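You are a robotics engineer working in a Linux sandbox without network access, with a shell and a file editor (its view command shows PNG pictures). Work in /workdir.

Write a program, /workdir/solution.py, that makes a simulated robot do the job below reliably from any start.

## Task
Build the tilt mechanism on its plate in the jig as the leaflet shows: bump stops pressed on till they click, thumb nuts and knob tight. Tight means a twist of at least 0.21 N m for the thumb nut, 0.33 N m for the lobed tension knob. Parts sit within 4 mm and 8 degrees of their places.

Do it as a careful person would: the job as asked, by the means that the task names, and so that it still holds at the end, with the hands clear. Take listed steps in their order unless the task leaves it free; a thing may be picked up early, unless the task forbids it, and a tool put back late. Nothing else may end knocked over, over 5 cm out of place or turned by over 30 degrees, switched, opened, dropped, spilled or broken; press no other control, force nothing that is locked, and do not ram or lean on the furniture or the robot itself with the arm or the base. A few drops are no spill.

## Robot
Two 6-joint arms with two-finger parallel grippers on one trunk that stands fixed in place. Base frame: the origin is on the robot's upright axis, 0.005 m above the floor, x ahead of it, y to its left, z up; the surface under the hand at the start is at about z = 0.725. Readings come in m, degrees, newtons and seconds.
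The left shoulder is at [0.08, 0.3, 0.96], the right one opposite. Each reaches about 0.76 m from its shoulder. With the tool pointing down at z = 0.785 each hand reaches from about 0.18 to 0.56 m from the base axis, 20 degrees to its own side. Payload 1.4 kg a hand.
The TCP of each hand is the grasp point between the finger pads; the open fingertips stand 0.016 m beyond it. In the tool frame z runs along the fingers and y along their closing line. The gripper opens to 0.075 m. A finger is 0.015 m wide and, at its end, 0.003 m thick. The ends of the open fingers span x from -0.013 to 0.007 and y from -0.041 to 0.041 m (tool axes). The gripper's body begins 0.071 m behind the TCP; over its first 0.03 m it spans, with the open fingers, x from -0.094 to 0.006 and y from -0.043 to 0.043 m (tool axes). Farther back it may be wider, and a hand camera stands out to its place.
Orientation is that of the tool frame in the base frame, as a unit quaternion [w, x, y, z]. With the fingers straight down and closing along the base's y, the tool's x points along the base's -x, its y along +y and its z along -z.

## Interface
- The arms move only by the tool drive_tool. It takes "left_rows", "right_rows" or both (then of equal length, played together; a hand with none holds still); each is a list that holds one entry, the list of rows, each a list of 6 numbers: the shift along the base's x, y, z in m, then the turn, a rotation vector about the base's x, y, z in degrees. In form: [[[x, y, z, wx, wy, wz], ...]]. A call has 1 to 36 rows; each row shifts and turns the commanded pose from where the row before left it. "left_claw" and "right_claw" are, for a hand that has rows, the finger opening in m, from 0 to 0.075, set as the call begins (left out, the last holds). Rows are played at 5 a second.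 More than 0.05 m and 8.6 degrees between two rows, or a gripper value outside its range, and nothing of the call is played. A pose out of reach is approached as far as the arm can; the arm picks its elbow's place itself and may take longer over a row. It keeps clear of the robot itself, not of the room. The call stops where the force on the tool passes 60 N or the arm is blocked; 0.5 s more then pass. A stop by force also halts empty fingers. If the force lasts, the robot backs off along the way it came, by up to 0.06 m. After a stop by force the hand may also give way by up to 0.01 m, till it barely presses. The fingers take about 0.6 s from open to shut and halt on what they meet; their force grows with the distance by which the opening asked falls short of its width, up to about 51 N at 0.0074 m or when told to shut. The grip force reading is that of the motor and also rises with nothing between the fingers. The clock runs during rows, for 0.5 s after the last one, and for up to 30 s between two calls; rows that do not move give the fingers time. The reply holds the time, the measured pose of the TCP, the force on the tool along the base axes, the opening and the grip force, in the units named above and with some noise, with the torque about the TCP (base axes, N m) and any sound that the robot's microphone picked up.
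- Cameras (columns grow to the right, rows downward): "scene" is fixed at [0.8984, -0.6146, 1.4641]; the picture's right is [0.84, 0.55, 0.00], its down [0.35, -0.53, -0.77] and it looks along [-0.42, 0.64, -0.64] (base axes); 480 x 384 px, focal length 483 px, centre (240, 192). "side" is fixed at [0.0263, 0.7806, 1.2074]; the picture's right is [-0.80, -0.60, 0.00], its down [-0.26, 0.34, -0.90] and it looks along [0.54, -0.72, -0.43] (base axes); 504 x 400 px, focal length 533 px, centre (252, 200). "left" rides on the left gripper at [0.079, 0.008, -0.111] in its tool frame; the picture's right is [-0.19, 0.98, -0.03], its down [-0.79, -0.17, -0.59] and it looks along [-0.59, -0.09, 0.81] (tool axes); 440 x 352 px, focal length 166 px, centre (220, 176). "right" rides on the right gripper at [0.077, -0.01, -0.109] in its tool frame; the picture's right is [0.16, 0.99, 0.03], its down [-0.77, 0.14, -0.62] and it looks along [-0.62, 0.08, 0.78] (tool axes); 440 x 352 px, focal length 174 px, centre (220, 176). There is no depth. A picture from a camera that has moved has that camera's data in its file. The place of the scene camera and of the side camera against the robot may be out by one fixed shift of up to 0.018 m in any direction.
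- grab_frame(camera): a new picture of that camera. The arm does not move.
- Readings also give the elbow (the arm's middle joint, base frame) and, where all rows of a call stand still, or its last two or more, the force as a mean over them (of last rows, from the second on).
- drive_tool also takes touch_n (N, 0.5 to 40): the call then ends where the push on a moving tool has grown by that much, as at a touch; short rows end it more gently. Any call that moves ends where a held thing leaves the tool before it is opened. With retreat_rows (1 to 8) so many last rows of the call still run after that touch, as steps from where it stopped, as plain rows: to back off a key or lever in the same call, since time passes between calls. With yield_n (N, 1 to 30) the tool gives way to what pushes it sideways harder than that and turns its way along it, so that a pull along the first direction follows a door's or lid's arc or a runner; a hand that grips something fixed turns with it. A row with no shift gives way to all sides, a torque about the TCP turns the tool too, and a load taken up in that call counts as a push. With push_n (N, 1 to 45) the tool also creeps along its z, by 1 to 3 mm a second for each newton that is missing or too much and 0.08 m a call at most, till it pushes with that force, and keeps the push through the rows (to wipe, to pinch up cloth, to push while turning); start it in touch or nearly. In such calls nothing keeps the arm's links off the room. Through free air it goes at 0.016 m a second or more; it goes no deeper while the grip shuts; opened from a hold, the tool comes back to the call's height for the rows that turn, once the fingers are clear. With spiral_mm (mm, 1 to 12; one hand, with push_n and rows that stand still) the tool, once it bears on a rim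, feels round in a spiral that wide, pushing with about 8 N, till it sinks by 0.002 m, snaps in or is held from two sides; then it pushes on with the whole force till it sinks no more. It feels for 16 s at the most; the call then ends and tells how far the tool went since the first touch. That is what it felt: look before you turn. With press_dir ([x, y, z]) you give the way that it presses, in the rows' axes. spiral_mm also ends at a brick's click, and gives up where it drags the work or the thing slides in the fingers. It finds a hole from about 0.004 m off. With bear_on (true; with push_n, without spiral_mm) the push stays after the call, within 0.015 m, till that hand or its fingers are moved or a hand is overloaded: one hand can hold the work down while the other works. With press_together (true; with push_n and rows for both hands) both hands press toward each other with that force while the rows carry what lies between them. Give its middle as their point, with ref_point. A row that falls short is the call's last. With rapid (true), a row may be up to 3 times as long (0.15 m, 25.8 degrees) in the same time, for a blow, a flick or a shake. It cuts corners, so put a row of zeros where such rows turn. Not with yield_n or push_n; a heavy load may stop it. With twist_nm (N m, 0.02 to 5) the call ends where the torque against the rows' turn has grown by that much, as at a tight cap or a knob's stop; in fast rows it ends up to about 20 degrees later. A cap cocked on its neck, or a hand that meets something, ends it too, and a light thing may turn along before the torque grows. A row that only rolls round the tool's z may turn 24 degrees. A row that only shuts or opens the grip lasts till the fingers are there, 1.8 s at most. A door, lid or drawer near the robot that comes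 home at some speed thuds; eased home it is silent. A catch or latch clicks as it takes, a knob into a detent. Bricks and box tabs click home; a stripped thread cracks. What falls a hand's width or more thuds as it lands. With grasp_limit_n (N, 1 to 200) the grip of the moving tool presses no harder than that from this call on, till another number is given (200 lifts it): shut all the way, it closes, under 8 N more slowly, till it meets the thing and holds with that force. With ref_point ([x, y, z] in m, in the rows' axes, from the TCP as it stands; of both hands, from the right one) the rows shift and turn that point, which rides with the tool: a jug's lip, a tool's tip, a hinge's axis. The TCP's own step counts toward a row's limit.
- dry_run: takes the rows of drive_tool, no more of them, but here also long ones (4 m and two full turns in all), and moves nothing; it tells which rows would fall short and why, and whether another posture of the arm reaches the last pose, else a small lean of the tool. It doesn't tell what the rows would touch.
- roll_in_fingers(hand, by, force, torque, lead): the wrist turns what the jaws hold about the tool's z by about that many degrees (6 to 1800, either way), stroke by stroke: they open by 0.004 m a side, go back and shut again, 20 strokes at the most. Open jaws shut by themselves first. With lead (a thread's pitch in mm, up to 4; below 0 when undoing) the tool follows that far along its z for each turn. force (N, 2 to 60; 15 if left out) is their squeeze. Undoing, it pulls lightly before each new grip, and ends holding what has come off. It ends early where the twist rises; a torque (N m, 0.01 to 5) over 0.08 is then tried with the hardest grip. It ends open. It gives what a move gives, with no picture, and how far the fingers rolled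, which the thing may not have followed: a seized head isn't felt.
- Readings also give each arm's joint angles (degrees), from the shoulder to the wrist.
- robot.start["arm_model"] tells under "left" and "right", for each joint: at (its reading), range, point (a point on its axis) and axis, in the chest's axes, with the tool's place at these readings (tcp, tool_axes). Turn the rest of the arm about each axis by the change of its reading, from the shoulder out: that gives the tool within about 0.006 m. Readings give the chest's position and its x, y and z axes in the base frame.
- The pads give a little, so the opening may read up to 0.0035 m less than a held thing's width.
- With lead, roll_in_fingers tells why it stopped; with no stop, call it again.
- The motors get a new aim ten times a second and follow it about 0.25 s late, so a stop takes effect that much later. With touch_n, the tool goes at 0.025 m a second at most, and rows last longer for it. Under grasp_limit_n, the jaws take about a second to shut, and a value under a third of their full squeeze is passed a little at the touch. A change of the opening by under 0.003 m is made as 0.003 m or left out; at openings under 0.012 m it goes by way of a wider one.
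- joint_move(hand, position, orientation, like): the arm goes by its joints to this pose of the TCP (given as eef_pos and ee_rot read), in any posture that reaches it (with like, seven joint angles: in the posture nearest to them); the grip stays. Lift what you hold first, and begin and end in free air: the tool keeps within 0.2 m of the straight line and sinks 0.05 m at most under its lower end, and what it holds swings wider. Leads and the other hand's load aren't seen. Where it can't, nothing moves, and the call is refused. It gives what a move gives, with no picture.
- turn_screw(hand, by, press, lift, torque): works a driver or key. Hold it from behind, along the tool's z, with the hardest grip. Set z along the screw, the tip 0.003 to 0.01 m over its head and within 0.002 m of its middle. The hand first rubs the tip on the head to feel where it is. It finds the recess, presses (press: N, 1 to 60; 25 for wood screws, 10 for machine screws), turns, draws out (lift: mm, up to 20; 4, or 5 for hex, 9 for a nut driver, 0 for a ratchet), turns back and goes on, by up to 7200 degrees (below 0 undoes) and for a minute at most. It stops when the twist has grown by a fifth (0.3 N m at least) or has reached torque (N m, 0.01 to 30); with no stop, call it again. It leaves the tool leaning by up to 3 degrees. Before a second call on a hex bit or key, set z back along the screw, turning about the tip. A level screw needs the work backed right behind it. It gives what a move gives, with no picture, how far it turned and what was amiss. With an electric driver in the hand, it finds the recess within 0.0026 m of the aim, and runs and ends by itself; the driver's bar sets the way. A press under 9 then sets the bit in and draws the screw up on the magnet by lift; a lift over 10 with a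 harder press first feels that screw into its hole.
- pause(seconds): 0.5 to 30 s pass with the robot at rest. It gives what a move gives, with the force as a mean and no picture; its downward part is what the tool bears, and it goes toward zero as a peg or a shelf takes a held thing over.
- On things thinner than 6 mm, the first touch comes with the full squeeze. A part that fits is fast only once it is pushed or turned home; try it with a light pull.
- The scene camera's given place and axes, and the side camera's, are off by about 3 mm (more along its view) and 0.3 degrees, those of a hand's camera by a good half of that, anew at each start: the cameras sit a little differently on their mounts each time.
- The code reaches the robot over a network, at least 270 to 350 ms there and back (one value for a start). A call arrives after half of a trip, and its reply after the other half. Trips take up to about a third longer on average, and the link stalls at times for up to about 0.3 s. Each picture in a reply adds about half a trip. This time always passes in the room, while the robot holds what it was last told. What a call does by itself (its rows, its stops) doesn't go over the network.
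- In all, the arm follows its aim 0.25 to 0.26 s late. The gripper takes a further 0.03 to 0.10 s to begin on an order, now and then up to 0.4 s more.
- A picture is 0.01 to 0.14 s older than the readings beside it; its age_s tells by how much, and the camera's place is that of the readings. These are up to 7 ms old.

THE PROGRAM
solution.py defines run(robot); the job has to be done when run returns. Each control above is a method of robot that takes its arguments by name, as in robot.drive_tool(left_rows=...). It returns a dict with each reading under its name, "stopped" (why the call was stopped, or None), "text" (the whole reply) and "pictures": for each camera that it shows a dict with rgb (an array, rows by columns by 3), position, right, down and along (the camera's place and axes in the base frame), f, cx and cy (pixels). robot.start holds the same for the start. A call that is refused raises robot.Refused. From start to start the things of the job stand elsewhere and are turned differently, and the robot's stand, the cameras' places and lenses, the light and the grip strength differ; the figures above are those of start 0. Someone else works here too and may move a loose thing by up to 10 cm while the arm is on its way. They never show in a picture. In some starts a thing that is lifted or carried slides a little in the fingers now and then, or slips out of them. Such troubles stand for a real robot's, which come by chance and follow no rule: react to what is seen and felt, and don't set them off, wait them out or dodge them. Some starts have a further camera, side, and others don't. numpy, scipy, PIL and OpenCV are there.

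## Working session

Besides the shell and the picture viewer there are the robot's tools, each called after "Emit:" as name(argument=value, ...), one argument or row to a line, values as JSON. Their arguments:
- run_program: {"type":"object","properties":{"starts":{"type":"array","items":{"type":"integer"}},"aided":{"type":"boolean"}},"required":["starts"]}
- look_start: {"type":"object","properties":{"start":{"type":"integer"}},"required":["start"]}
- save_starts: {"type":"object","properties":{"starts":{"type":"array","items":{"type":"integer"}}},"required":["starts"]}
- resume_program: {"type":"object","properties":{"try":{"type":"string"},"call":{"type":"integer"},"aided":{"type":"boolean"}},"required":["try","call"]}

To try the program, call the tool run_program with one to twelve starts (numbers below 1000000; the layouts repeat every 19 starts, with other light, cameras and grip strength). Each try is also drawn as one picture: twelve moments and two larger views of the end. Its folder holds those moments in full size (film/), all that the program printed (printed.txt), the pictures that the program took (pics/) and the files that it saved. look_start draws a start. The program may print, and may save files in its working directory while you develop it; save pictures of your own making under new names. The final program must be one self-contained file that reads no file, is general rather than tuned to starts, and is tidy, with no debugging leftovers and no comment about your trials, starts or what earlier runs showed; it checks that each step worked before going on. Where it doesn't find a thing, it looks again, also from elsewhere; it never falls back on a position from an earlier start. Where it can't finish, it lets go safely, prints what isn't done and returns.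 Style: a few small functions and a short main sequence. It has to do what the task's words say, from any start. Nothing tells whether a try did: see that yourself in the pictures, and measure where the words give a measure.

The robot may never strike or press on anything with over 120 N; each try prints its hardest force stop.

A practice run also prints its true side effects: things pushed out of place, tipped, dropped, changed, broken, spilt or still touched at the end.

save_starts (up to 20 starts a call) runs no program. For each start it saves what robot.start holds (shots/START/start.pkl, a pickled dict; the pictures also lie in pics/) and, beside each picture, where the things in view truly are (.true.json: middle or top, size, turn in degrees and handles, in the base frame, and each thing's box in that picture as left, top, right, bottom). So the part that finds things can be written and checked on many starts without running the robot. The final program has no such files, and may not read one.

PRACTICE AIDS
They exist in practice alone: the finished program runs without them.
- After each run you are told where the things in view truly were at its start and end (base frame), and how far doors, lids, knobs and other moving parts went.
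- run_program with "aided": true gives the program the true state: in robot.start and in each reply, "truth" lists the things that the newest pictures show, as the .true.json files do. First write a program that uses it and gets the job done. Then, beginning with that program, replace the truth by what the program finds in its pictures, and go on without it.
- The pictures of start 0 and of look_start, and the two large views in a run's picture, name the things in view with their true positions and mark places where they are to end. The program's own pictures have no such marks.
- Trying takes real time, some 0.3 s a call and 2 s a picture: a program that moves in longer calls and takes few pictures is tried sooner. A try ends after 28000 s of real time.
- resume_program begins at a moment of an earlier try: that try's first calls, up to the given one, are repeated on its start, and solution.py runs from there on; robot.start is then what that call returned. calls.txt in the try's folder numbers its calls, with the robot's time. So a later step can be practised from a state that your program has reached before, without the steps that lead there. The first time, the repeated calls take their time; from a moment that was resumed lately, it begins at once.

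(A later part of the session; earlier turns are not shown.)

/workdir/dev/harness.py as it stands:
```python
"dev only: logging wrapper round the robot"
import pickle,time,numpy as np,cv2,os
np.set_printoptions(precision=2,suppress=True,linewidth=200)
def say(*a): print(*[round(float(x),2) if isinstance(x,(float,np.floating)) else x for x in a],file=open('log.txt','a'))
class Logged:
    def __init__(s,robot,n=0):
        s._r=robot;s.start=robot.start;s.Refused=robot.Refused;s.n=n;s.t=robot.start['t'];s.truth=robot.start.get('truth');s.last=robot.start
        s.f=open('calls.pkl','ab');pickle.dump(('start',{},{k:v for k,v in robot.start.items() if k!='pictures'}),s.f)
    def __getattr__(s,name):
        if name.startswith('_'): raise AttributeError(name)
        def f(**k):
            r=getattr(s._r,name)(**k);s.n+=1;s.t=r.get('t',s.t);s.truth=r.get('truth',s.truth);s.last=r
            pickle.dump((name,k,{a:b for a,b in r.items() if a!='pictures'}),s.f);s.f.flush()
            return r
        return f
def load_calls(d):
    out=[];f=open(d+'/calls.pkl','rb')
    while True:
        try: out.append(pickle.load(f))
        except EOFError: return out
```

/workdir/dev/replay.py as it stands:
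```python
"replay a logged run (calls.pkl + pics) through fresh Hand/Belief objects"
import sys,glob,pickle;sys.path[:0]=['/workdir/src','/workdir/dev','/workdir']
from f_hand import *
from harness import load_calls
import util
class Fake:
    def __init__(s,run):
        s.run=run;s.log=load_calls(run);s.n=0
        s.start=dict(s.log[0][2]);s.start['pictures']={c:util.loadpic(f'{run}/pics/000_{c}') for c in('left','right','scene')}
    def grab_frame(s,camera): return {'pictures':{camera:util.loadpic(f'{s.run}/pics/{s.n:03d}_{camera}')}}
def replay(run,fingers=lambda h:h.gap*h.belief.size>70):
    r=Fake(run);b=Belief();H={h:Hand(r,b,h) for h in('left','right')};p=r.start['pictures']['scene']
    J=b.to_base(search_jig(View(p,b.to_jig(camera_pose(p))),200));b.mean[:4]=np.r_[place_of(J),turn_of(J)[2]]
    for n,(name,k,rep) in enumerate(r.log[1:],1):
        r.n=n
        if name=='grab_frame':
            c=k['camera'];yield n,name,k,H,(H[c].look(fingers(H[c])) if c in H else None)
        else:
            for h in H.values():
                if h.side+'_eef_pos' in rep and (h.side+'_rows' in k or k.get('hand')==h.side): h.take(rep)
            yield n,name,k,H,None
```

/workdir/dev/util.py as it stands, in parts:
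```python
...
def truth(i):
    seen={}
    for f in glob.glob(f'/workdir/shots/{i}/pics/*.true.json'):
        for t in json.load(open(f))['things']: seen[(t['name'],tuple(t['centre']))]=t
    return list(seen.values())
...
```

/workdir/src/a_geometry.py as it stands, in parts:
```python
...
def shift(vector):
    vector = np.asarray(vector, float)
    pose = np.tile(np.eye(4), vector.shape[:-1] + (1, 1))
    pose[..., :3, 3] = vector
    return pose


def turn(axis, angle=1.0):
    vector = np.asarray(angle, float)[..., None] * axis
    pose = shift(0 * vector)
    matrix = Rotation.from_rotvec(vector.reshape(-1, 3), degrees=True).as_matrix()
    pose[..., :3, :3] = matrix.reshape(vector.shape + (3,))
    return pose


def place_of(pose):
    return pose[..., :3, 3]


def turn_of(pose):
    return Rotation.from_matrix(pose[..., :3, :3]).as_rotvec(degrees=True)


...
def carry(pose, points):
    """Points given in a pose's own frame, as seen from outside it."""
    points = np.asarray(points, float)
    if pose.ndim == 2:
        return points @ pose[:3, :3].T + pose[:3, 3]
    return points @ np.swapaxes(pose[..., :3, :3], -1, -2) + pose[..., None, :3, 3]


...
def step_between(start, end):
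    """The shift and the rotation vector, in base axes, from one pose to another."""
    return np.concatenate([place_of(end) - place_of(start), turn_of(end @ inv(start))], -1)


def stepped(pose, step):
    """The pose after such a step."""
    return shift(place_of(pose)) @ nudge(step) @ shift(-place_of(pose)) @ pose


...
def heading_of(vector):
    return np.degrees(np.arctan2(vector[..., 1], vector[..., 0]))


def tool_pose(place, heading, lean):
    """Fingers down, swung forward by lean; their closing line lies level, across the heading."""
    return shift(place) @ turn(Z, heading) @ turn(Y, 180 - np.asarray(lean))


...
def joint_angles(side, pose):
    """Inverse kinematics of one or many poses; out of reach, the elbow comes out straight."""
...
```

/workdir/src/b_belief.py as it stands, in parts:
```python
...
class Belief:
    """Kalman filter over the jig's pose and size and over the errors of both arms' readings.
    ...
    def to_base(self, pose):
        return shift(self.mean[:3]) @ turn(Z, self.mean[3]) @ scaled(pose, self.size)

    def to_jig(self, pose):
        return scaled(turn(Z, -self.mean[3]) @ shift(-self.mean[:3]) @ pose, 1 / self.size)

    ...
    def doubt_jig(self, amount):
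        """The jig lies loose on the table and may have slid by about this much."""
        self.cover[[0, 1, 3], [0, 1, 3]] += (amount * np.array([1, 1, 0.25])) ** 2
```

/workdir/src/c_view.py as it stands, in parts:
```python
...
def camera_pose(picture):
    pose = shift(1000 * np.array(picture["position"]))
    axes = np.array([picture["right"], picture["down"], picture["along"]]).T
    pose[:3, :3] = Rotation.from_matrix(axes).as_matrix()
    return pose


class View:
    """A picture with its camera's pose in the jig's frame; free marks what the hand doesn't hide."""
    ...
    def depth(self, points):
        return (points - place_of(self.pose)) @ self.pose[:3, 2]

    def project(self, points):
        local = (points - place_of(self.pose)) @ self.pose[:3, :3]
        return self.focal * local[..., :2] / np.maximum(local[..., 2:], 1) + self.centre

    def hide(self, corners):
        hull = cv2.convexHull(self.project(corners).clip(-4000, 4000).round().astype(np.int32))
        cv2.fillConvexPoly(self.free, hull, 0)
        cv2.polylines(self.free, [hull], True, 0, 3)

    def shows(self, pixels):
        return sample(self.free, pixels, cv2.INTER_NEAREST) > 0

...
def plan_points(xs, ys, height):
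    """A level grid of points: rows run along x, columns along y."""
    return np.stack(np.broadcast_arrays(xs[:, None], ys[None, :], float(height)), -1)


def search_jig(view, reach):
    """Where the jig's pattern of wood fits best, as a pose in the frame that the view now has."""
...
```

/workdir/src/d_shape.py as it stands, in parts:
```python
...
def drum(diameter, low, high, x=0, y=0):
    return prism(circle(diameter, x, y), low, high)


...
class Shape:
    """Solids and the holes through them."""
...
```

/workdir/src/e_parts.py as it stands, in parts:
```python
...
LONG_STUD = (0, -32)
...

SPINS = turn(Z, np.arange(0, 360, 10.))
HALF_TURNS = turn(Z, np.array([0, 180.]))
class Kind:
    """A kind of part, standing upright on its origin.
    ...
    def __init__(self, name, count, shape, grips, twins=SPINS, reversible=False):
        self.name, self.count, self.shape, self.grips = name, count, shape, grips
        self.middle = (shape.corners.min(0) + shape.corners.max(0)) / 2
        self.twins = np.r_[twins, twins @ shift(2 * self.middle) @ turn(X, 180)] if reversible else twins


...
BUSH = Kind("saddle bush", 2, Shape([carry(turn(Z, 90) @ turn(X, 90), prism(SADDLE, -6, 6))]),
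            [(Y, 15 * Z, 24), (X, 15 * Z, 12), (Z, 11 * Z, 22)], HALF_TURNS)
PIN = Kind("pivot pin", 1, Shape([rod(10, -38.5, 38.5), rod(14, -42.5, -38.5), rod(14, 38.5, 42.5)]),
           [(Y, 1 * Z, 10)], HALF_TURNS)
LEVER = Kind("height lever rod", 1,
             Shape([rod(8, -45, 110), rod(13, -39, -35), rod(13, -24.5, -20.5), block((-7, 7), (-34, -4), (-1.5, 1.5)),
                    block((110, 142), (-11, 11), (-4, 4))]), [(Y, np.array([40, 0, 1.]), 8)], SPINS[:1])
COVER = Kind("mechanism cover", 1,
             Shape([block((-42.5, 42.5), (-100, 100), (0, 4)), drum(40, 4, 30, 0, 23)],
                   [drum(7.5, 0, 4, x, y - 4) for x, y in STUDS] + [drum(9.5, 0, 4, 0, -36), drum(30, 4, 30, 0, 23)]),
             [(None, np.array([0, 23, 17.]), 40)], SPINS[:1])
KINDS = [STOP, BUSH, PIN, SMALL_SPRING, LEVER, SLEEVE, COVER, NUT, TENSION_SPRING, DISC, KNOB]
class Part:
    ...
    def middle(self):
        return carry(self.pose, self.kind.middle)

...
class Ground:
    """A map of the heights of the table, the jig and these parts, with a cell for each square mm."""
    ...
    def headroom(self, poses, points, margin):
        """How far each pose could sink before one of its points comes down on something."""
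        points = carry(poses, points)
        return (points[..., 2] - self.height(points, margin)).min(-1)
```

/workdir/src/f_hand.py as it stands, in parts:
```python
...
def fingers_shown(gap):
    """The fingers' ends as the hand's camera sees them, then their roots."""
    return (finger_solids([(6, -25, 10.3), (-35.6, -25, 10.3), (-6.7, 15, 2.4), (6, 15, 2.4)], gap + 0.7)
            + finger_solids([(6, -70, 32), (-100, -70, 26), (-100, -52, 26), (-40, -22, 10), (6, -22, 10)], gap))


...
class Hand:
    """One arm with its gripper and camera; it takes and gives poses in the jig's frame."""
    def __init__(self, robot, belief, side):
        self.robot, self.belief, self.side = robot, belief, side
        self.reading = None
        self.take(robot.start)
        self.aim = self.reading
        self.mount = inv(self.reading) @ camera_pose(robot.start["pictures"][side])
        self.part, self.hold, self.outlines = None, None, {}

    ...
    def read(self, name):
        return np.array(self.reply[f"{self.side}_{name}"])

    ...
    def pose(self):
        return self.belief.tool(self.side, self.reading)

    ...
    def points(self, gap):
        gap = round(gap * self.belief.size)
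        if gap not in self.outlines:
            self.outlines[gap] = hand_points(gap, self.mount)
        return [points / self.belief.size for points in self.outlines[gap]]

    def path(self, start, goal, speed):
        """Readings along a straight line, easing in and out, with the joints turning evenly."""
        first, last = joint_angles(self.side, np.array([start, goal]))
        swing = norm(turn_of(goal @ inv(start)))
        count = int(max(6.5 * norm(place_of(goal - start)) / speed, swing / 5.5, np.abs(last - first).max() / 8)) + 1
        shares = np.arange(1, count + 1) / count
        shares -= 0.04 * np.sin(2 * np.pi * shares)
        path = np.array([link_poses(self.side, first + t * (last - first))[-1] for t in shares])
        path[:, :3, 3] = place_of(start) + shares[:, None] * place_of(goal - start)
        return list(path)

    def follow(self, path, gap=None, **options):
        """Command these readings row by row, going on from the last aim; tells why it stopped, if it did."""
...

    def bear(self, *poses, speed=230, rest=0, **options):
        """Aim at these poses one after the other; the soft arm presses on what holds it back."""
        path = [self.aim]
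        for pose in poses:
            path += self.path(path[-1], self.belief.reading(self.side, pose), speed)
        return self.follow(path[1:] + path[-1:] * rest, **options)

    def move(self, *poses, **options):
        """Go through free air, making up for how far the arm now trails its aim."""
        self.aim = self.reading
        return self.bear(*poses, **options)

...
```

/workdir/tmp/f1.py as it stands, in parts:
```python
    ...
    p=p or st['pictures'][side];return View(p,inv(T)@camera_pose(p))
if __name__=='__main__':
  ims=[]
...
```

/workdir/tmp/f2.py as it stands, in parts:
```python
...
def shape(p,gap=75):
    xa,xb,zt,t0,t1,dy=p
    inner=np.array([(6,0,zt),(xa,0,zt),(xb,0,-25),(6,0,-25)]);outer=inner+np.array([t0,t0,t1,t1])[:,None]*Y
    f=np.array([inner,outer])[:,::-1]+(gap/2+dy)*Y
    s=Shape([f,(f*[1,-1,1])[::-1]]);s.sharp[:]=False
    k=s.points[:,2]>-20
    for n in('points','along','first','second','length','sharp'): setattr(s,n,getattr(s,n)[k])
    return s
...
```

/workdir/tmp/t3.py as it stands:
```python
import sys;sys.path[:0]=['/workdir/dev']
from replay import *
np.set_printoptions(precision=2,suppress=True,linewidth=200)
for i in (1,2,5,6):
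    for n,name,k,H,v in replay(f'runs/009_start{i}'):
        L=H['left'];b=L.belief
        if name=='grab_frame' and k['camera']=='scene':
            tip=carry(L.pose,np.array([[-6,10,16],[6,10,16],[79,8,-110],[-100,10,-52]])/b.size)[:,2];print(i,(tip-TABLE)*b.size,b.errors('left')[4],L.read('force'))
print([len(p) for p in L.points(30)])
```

```bash
cd /workdir && python - <<'E'
s=open('dev/replay.py').read()
s=s.replace("s.n=0\n","s.n=0\n        fs=sorted((f for f in glob.glob(run+'/pics/*.png') if '/000_' not in f),key=lambda f:int(f.split('/')[-1].split('_')[0]));s.files=dict(zip([n for n,l in enumerate(s.log) if l[0]=='grab_frame'],fs))\n")
s=s.replace("f'{s.run}/pics/{s.n:03d}_{camera}'","s.files[s.n]")
open('dev/replay.py','w').write(s)
E
OMP_NUM_THREADS=1 python tmp/t3.py
```

```text
1 [ -0.32  -0.1  127.18  65.99] [-0.36  0.58  0.   -0.02 -0.    0.  ] [-3.  -0.6 16.4]
1 [  0.81   6.23 151.59  18.96] [-0.36  0.57  0.   -0.04 -0.03 -0.01] [-3.7  9.5 17.3]
1 [ -0.53   6.83 151.09  -4.44] [-0.36  0.58  0.   -0.1  -0.04 -0.01] [-2.9  8.2 12.6]
2 [  0.06   0.09 126.29  67.8 ] [-2.77 -1.28  2.    0.13 -0.03  0.04] [-2.2 -1.2 11.1]
2 [ 14.28  22.88 163.09  -5.63] [-2.77 -1.28  2.    0.07 -0.04  0.03] [-4.8  1.4 20.1]
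2 [ 44.96  55.59 178.76  -6.7 ] [-2.76 -1.28  2.02  0.07 -0.04  0.02] [-3.8  4.1 14.2]
5 [ -0.22  -0.18 126.05  67.49] [ 0.24 -0.47  3.76 -0.03  0.12 -0.08] [-3.  -1.1 14.3]
5 [ 10.34   0.9   21.19 126.27] [ 0.24 -0.48  3.79 -0.05  0.12 -0.12] [-4.3  8.5 11.1]
5 [ 30.48  19.9   14.97 145.44] [ 0.24 -0.48  3.78 -0.06  0.12 -0.13] [-3.5  7.1 16.1]
6 [ -0.28  -0.23 126.03  67.38] [-0.66 -0.9  -1.29  0.03  0.04  0.  ] [-3.7 -1.1 13. ]
6 [ 59.95  48.52  17.3  170.18] [-0.66 -0.89 -1.3   0.03  0.03  0.01] [-3.4  5.1 12.7]
6 [  5.99  -0.85  61.11 115.43] [-0.66 -0.9  -1.29  0.01  0.03  0.01] [-3.8  6.7 14.3]
[472, 1312]
```

```bash
cd /workdir && python - <<'E'
s=open('src/f_hand.py').read()
old=s[s.index("        swing = norm(turn_of(goal"):s.index("        path = np.array([link_poses")]
new='''        swing = np.abs(np.add.reduceat(last - first, [0, 1, 4, 5])).sum()
        count = int(max(5 * norm(place_of(goal - start)) / speed, swing / 8, np.abs(last - first).max() / 7)) + 1
        shares = np.cumsum(np.convolve(np.ones(count), np.ones(min(count, 3))))
        shares /= shares[-1]
'''
s=s.replace(old,new).replace("speed=230, rest=0","speed=200, rest=0")
open('src/f_hand.py','w').write(s)
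s=open('src/e_parts.py').read()
s=s.replace("SPINS = turn(Z, np.arange(0, 360, 10.))","SPINS = turn(Z, np.arange(0, 360, 15.))")
s=s.replace("self.middle = (shape","self.round = len(twins) > 2\n        self.middle = (shape")
open('src/e_parts.py','w').write(s)
E
cat > src/g_plan.py <<'E'
from f_hand import *
from collections import namedtuple
# ---------------------------------------------------------------- choosing how to take a part

PAD = 8 * Z
LEANS = np.arange(-35, 56, 5.)
OPEN_BY, LET_GO_BY = 12, 7
Way = namedtuple("Way", "cost hand grasp width goal")


def tilt_of(pose):
    return np.degrees(np.arccos(np.clip(pose[..., 2, 2], -1, 1)))


def grasps(kind, pose):
    """Tool poses round a part with a level closing line, and the width that they meet."""
    for line, point, width in kind.grips:
        axis = pose[:3, :3] @ (Z if line is None else line)
        if line is None and abs(axis[2]) > 0.99:
            headings = np.arange(0, 360, 10.)
        elif line is None:
            headings = heading_of(axis) + np.array([0, 180])
        elif abs(axis[2]) < 0.25:
            headings = heading_of(axis) + np.array([90, -90])
        else:
            continue
        yield (tool_pose(carry(pose, point), *np.meshgrid(headings, LEANS)) @ shift(-PAD)).reshape(-1, 4, 4), width


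def strain(hand, poses):
    """What speaks against these tool poses for the arm; infinite where they or the room above them are out of reach."""
    slack = np.minimum(hand.slack(poses), hand.slack(shift(40 * Z) @ poses))
    return np.where(slack < 4, np.inf, np.maximum(25 - slack, 0) ** 2 / 100)


def clearance(hand, ground, poses, gap):
    """How far the hand could sink from these poses, and a cost for things that stand close by."""
    tips, rest = hand.points(gap)
    room = np.minimum(ground.headroom(poses, tips, 2) - 1.5, ground.headroom(poses, rest, 4) - 2)
    near = [ground.headroom(poses, points, margin) - np.minimum(room, 0) for points, margin in ((tips, 4), (rest, 9))]
    return room, np.clip(-near[0] / 3, 0, 1.5) + np.clip(-near[1] / 5, 0, 1.5)


def picks(hand, ground, kind, pose):
    """The ways in which a hand can take a part, the best first."""
    ways = []
    for poses, width in grasps(kind, pose):
        costs = strain(hand, poses) + ((180 - tilt_of(poses)) / 30) ** 2
        poses, costs = poses[costs < np.inf], costs[costs < np.inf]
        room, crowd = clearance(hand, ground, poses, width + OPEN_BY)
        lifts = np.maximum(-room, 0)
        ways += [Way(cost + lift / 5, hand, shift(lift * Z) @ grasp, width, None)
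                 for cost, grasp, lift in zip(costs + crowd, poses, lifts) if lift < 5]
    return sorted(ways, key=lambda way: way.cost)


def placing(hand, ground, hold, width, goals, care):
    """The cost and the best of these poses for a part that sits in the hand as hold tells."""
    poses = goals @ inv(hold)
    leans = 180 - tilt_of(poses)
    goals, poses, leans = goals[leans < 62], poses[leans < 62], leans[leans < 62]
    costs = strain(hand, poses) + (care * leans / 30) ** 2 if len(goals) else leans
    goals, poses, costs = goals[costs < np.inf], poses[costs < np.inf], costs[costs < np.inf]
    if not len(goals):
        return np.inf, None
    for gap in (width, width + LET_GO_BY):
        room, crowd = clearance(hand, ground, poses, gap)
        costs = np.where(room < -1, np.inf, costs + crowd * care / 2)
    return costs.min(), goals[costs.argmin()]


def best_way(hands, grounds, kind, pose, goals, care=1):
    """The cheapest way to bring a part from a pose to one of the goals; grounds are with and without the part."""
    best = Way(np.inf, None, None, 0, None)
    for hand in hands:
        tried = set()
        for way in picks(hand, grounds[0], kind, pose):
            in_part = inv(pose) @ way.grasp
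            likeness = tuple((in_part[2] if kind.round else in_part.ravel()).round(1))
            if way.cost < best.cost and likeness not in tried:
                tried.add(likeness)
                cost, goal = placing(hand, grounds[1], inv(in_part), way.width, goals, care)
                best = min(best, way._replace(cost=way.cost + cost, goal=goal), key=lambda way: way.cost)
    return best
E
cat > tmp/c1.py <<'E'
import sys;sys.path[:0]=['/workdir/dev']
from replay import *
from g_plan import *
np.set_printoptions(precision=1,suppress=True,linewidth=200)
r=Fake('runs/009_start1');b=Belief();H={h:Hand(r,b,h) for h in('left','right')}
ST=[(290,340,0,0),(290,200,-35,0),(290,70,-10,0),(390,30,-60,5),(410,150,20,5),(420,280,-30,5),(400,410,25,5),(550,380,-20,25),(560,240,20,25),(530,70,-25,30)]
P=plan_points(np.arange(180,781,30.),np.arange(-540,541,40.),740);cnt=0;best=0
for side,h in H.items():
    sg=1 if side=='left' else -1
    for x,y,hd,ln in ST:
        T=tool_pose([x,y*sg,875],hd*sg,ln);v=View(r.start['pictures'][side],T@h.mount)
        if sg>0: print(joint_angles(side,T))
        for s in fingers_shown(75): v.hide(carry(T,s.reshape(-1,3)))
        d=norm(P-place_of(v.pose),axis=-1);cnt=cnt+(v.shows(v.project(P))&(v.depth(P)>30)&(d<370))
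for x,row in zip(P[::-1,0,0],cnt[::-1,::-1]): print(int(x),' '.join('%x'%c for c in row))
E
python tmp/c1.py
```

```text
[  8.3   6.1 122.6  51.3   0.    8.3]
[-25.2   9.7 118.5  51.8   0.    9.8]
[-41.   23.5 100.3  56.3  -0.  -31. ]
[-40.6  42.4  69.5  63.3   1.7  19.3]
[-20.3  30.7  88.7  56.8  -3.2 -40.2]
[-5.1 27.2 94.1 54.2  2.1 24.8]
[18.5 26.9 94.5 53.6 -0.6 -6.5]
[11.1 41.3 72.7 44.3 12.6 28.7]
[ -8.5  42.8  70.2  44.8 -11.6 -26.2]
[-26.2  41.3  74.5  34.2  -0.6  -1. ]
780 0 0 0 0 0 0 0 0 0 0 0 0 0 0 0 0 0 0 0 0 0 0 0 0 0 0 0 0
750 0 0 0 0 0 0 0 0 1 1 0 0 0 0 0 0 0 0 1 1 1 0 0 0 1 1 0 0
720 1 1 1 1 1 2 2 1 2 2 2 2 1 0 0 1 2 2 2 2 1 2 2 1 1 1 1 1
690 1 1 1 1 1 2 2 3 2 2 2 2 2 3 2 2 2 2 2 2 3 2 2 2 1 1 1 1
660 1 1 1 2 2 2 3 3 3 2 2 2 3 3 3 3 2 2 2 3 3 2 2 2 2 1 1 1
630 1 1 1 2 2 2 2 3 3 2 3 4 3 2 3 4 4 2 2 3 2 2 3 2 2 2 1 1
600 1 1 2 3 3 3 2 4 4 4 4 4 4 4 4 4 4 4 4 4 2 2 3 3 3 3 1 1
570 0 2 4 4 3 4 3 5 4 6 5 4 4 5 5 5 4 5 5 4 4 3 3 3 4 4 2 0
540 1 3 4 4 3 4 3 5 5 5 7 5 4 6 6 4 3 7 5 5 5 3 4 4 4 3 2 1
510 1 3 3 3 4 4 4 4 4 5 5 5 6 5 5 6 4 5 4 4 3 4 5 4 3 3 1 0
480 0 3 3 3 4 6 5 4 4 4 4 6 7 6 6 6 5 5 5 4 4 6 6 4 2 2 1 0
450 1 1 2 2 4 5 5 6 4 3 6 8 6 8 7 6 7 6 5 6 6 5 5 5 2 1 1 1
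420 1 2 1 3 5 5 5 6 4 6 6 8 8 6 6 6 6 4 5 5 6 5 5 5 1 2 2 1
390 2 2 2 2 5 5 6 5 4 5 5 6 7 6 6 6 7 5 6 5 6 6 5 4 1 2 2 2
360 2 2 2 3 4 5 6 5 5 5 5 6 6 6 5 7 6 6 5 5 6 6 5 4 2 2 2 2
330 2 2 2 2 4 5 5 5 5 5 7 8 5 4 4 5 5 7 5 5 5 5 3 4 2 2 2 2
300 2 2 2 2 2 4 4 5 5 4 6 5 5 5 5 5 6 6 4 4 4 4 3 1 1 2 2 2
270 2 2 1 1 2 4 3 3 4 4 6 6 5 5 5 5 6 6 4 4 3 2 1 1 1 1 1 1
240 1 1 1 1 1 1 2 3 3 3 5 5 5 6 6 5 6 6 5 3 2 1 1 1 1 1 1 1
210 1 1 1 1 1 1 1 2 2 4 4 4 4 5 6 4 5 3 2 2 1 1 1 1 1 1 0 0
180 0 0 0 0 0 0 1 1 2 2 2 3 4 4 5 3 3 2 2 2 0 0 0 0 0 0 0 0
```

```bash
cd /workdir && df -h . | tail -1 && cat > src/i_bench.py <<'E'
from g_plan import *
# ---------------------------------------------------------------- moving about the bench

STATIONS = [(410, 150, 135, 20, 5), (390, 30, 135, -60, 5), (290, 70, 135, -10, 0), (290, 200, 135, -35, 0),
            (290, 340, 135, 0, 0), (400, 410, 135, 25, 5), (420, 280, 135, -30, 5), (550, 380, 135, -20, 25),
            (630, 270, 120, -20, 38), (560, 200, 135, 20, 25), (610, 90, 135, -15, 38), (520, 50, 135, -40, 25)]
WORK_PLACE = 405
HANDLE = Kind("long stud", 1, Shape([drum(8, 0, 99)]), [(None, 62 * Z, 8)])


class Bench:
    """The hands, the parts as far as they are known, and the pictures that still hold."""

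    def __init__(self, robot):
        self.robot, self.belief, self.parts, self.views = robot, Belief(), [], []
        self.hands = [Hand(robot, self.belief, side) for side in ("left", "right")]
        self.find_jig(robot.start["pictures"]["scene"])

    def find_jig(self, picture):
        found = self.belief.to_base(search_jig(View(picture, self.belief.to_jig(camera_pose(picture))), 200))
        self.belief.mean[:4] = np.r_[place_of(found), turn_of(found)[2]]

    def ground(self, *without):
        return Ground([part for part in self.parts if part not in without])

    def station(self, hand, x, y, height, heading, lean):
        """A tool pose that is fixed to the robot, given for the left hand and mirrored for the right."""
        sign = 1 if hand.side == "left" else -1
        return self.belief.to_jig(tool_pose([x, sign * y, self.belief.mean[2] + height], sign * heading, lean))

    def travel(self, hand, goal, gap=None):
        """Go up as far as needed, across, and down to the goal."""
        for other in self.hands:
            if other is not hand and not other.parked:
                hand.parked = True
                self.travel(other, self.station(other, 270, 430, 190, 30, 0))
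                other.parked = True
        hand.parked, start = False, hand.pose
        points = np.concatenate(hand.points(max(hand.gap, gap or 0)))[::2]
        if hand.part:
            points = np.r_[points, carry(hand.hold, hand.part.kind.shape.points)]
        path = self.belief.to_jig(np.array(hand.path(*self.belief.to_base(np.array([start, goal])), 50)))
        height = np.max(path[:, 2, 3] - self.ground(hand.part).headroom(path, points, 14)) + 15
        raised = [shift(max(height - pose[2, 3], 0) * Z) @ pose for pose in (start, goal)]
        if raised[0] is not start and height > start[2, 3] + 3 and gap is not None:
            hand.move(raised[0])
            hand.move(raised[1], *[goal][:int(height > goal[2, 3])], gap=gap)
        else:
            hand.move(*raised[int(height < start[2, 3] + 3):], *[goal][:int(height > goal[2, 3])], gap=gap)

    def look(self, hand, **options):
        self.views.append(hand.look(**options))
        return self.views[-1]

    def survey(self):
        """Look the whole bench over with both hands."""
        self.views = []
        for hand in self.hands:
            for station in STATIONS:
                self.travel(hand, self.station(hand, *station), gap=99)
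                self.look(hand, fingers=True)

    def slide_jig(self, handle, target):
        """Take the jig by a handle and draw it over the table till its origin is at the target in the base frame."""
        step = place_of(self.belief.to_jig(shift([*target, self.belief.mean[2]])))
        ways = sum([picks(hand, self.ground(), handle.kind, handle.pose) for hand in self.hands], [])
        way = min(ways, key=lambda way: way.cost + strain(way.hand, shift(step) @ way.grasp))
        hand = way.hand
        self.travel(hand, shift(45 * Z) @ way.grasp, gap=way.width + 2 * OPEN_BY)
        self.look(hand)
        hand.move(way.grasp, speed=80)
        self.look(hand)
        hand.move(way.grasp)
        hand.bear(way.grasp, rest=3, gap=0)
        before = self.belief.to_base(hand.pose)
        hand.bear(shift(step) @ way.grasp, speed=35, rest=2)
        self.belief.mean[:2] += place_of(self.belief.to_base(hand.pose) - before)[:2]
        self.belief.doubt_jig(8)
        self.look(hand)
        hand.move(hand.pose, rest=2, gap=way.width + 2 * OPEN_BY)
        hand.move(shift(60 * Z) @ hand.pose, speed=100)
        self.belief.doubt_jig(3)
        self.look(hand)
E
sed -i 's/self.part, self.hold, self.outlines = None, None, {}/self.part, self.hold, self.parked, self.outlines = None, None, False, {}/' src/f_hand.py
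cat > dev/exp.py <<'E'
import os;os.environ['OMP_NUM_THREADS']=os.environ['OPENBLAS_NUM_THREADS']='1'
import sys;sys.path[:0]=['/workdir/src','/workdir/dev']
from i_bench import *
from harness import *
cv2.setNumThreads(1)
_look=Hand.look
TAG=['']
def look(h,**k):
    v=_look(h,**k)
    if hasattr(h.robot,'n'):
        pickle.dump(dict(n=h.robot.n,side=h.side,pose=v.pose,tool=v.tool,gap=h.gap,agree=v.agree,jig=h.belief.mean[:5].copy(),tag=TAG[0],miss=v.miss,t=h.robot.t,
                     part=h.part and h.part.kind.name,hold=h.hold),open('views.pkl','ab'))
    return v
Hand.look=look
def which(): return int(os.getcwd().split('start')[-1])
def rep(h,tag,T=None):
    say(tag,'n%d t%.0f'%(h.robot.n,h.robot.t),place_of(h.pose).round(1),'' if T is None else step_between(T,h.pose).round(1),'F',h.read('force').round(),'gap %.1f'%h.gap,(h.reply['stopped'] or '')[:90],*[l for l in h.reply['text'].split('\n') if not l.startswith(('left','right','t:','chest','truth','stopped'))])
def rel(h,d,w=(0,0,0),n=1,still=0,**k):
    return h.follow([stepped(h.aim,np.r_[d,w]*min(i+1,n)/n) for i in range(n+still)],**k)
BYNAME={k.name:k for k in KINDS}
def rough_parts(things,b):
    out=[]
    for t in things:
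        k=BYNAME.get(t['name'])
        if k is None: continue
        c=b.to_jig(shift(1e3*np.array(t['centre']))@turn(Z,t['yaw']+(-90 if k in(BUSH,COVER) else 90 if k in (PIN,LEVER) else 0)))
        if k is LEVER: c=shift(place_of(c))
        out.append(Part(k,c@shift(-k.middle)))
    return out
E
cat > solution.py <<'E'
import sys;sys.path.insert(0,'/workdir/dev')
from exp import *
import util
def run(robot):
    robot=Logged(robot);B=Bench(robot);b=B.belief
    TAG[0]='survey';B.survey();say('survey',robot.t,[int(v.agree) for v in B.views],b.mean[:5])
    B.parts=rough_parts(util.truth(which()%19),b)
    dz=np.median([p.pose[2,3]-19.5 for p in B.parts if p.kind in(PIN,LEVER)]);say('dz',dz)
    for p in B.parts: p.pose[2,3]-=dz
    todo=[]
    for p in B.parts:
        ways=sorted(sum([picks(h,B.ground(),p.kind,p.pose)[:1] for h in B.hands],[]),key=lambda w:w.cost)
        if ways: todo.append((ways[0].hand.side,p.pose[1,3],p,ways[0]))
        else: say('no pick',p.kind.name,p.middle)
    for _,_,p,w in sorted(todo,key=lambda t:t[:2]):
        TAG[0]=p.kind.name;B.travel(w.hand,shift(45*Z)@w.grasp,gap=w.width+OPEN_BY);v=B.look(w.hand)
        say(p.kind.name,p.middle.round(),w.hand.side,'cost',w.cost,'lean',180-tilt_of(w.grasp),v.agree,w.hand.reply['stopped'] or '')
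    TAG[0]='pull';y=b.mean[1];B.slide_jig(Part(HANDLE,shift([*LONG_STUD,0])),(WORK_PLACE,np.clip(y,-30,30)));say('pulled',robot.t,b.mean[:5],[int(v.agree) for v in B.views[-4:]],B.views[-2].miss)
    B.parts=[]
    TAG[0]='survey2';B.survey();say('survey',robot.t,[int(v.agree) for v in B.views],b.mean[:5])
E
cat > dev/dry.py <<'E'
"a kinematic stand-in for the robot to catch crashes and refused rows before a real run"
import sys,pickle,os;sys.path[:0]=['/workdir/src','/workdir/dev','/workdir']
from i_bench import *
class Dry:
    class Refused(Exception): pass
    def __init__(s,i):
        s.start=pickle.load(open(f'/workdir/shots/{i}/start.pkl','rb'));s.T={};s.M={};s.g={};s.t=0
        for h in('left','right'):
            w,x,y,z=s.start[h+'_ee_rot'];T=shift(1e3*np.array(s.start[h+'_eef_pos']));T[:3,:3]=Rotation.from_quat([x,y,z,w]).as_matrix();s.T[h]=T;s.M[h]=inv(T)@camera_pose(s.start['pictures'][h]);s.g[h]=.075
    def reply(s):
        r=dict(s.start,t=s.t,stopped=None,text='')
        for h,T in s.T.items(): r[h+'_eef_pos']=place_of(T)/1e3;r[h+'_ee_rot']=np.roll(Rotation.from_matrix(T[:3,:3]).as_quat(),1);r[h+'_gripper_width']=s.g[h]
        return r
    def drive_tool(s,**k):
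        for h in s.T:
            for r in k.get(h+'_rows',[[]])[0]:
                r=np.array(r);assert norm(r[:3])<=.05 and norm(r[3:])<=8.6,r
                s.T[h]=stepped(s.T[h],r*[1e3,1e3,1e3,1,1,1]);s.t+=.2;q=joint_angles(h,s.T[h])
                if np.minimum(q-JOINT_LOW,JOINT_HIGH-q).min()<-2: print('limit',h,q.round(),place_of(s.T[h]).round())
            s.g[h]=k.get(h+'_claw',s.g[h])
        s.t+=.85;return s.reply()
    def grab_frame(s,camera):
        p=dict(s.start['pictures'][camera]);s.t+=.5
        if camera in s.T:
            C=s.T[camera]@s.M[camera];p.update(position=place_of(C)/1e3,right=C[:3,0],down=C[:3,1],along=C[:3,2],rgb=p['rgb']*0+128)
        return {'pictures':{camera:p}}
if __name__=='__main__':
    i=int(sys.argv[1]);d=f'/workdir/tmp/dry_start{i}';os.system(f'rm -rf {d};mkdir -p {d}');os.chdir(d)
    import solution;solution.run(Dry(i));print(open('log.txt').read())
E
time python dev/dry.py 9 | cut -c1-200
```

```text
/dev/vda        252G  1.7G   80G   3% /
survey 89.0 [0, 0, 0, 0, 0, 0, 0, 0, 0, 0, 0, 0, 0, 0, 0, 0, 0, 0, 0, 0, 0, 0, 0, 0] [531.4  -49.4  740.     4.     0.95]
dz 5.76
no pick spacer sleeve [194.5989 -48.0073  -3.6579]
thumb nut [-144.   83.   -4.] left cost 0.0 lean 0.0 0 
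saddle bush [-16. 176.  12.] left cost 0.03 lean 5.0 0 
spacer sleeve [149. 207.  16.] left cost 1.36 lean 35.0 0 
small spring [-109.  215.    9.] left cost 0.0 lean 0.0 0 
bump stop [-15. 220.   9.] left cost 0.0 lean 0.0 0 
pivot pin [-46. 304.  19.] left cost 0.0 lean 0.0 0 
bump stop [ 48. 305.   9.] left cost 0.02 lean 0.0 0 
spacer sleeve [ 87. 310.  16.] left cost 0.44 lean 20.0 0 
spacer sleeve [144. 319.  16.] left cost 1.0 lean 30.0 0 
height lever rod [ 20. 361.  19.] left cost 0.03 lean 5.0 0 
mechanism cover [ -21. -247.   28.] right cost 0.0 lean 0.0 0 
thrust disc [  85. -212.   11.] right cost 1.0 lean 30.0 0 
thumb nut [-142. -119.   -4.] right cost 0.0 lean 0.0 0 
saddle bush [-142.   19.    1.] right cost 0.0 lean 0.0 0 
tension spring [158.  23.  21.] right cost 3.99 lean 55.0 0 
pulled 183.3 [405.   -30.   740.     4.     0.95] [0, 0, 0, 0] [ 0.  0.  0. -0. -0.  0.]
survey 271.6 [0, 0, 0, 0, 0, 0, 0, 0, 0, 0, 0, 0, 0, 0, 0, 0, 0, 0, 0, 0, 0, 0, 0, 0] [405.   -30.   740.     4.     0.95]

real	0m6.933s
user	0m6.867s
sys	0m0.260s
```

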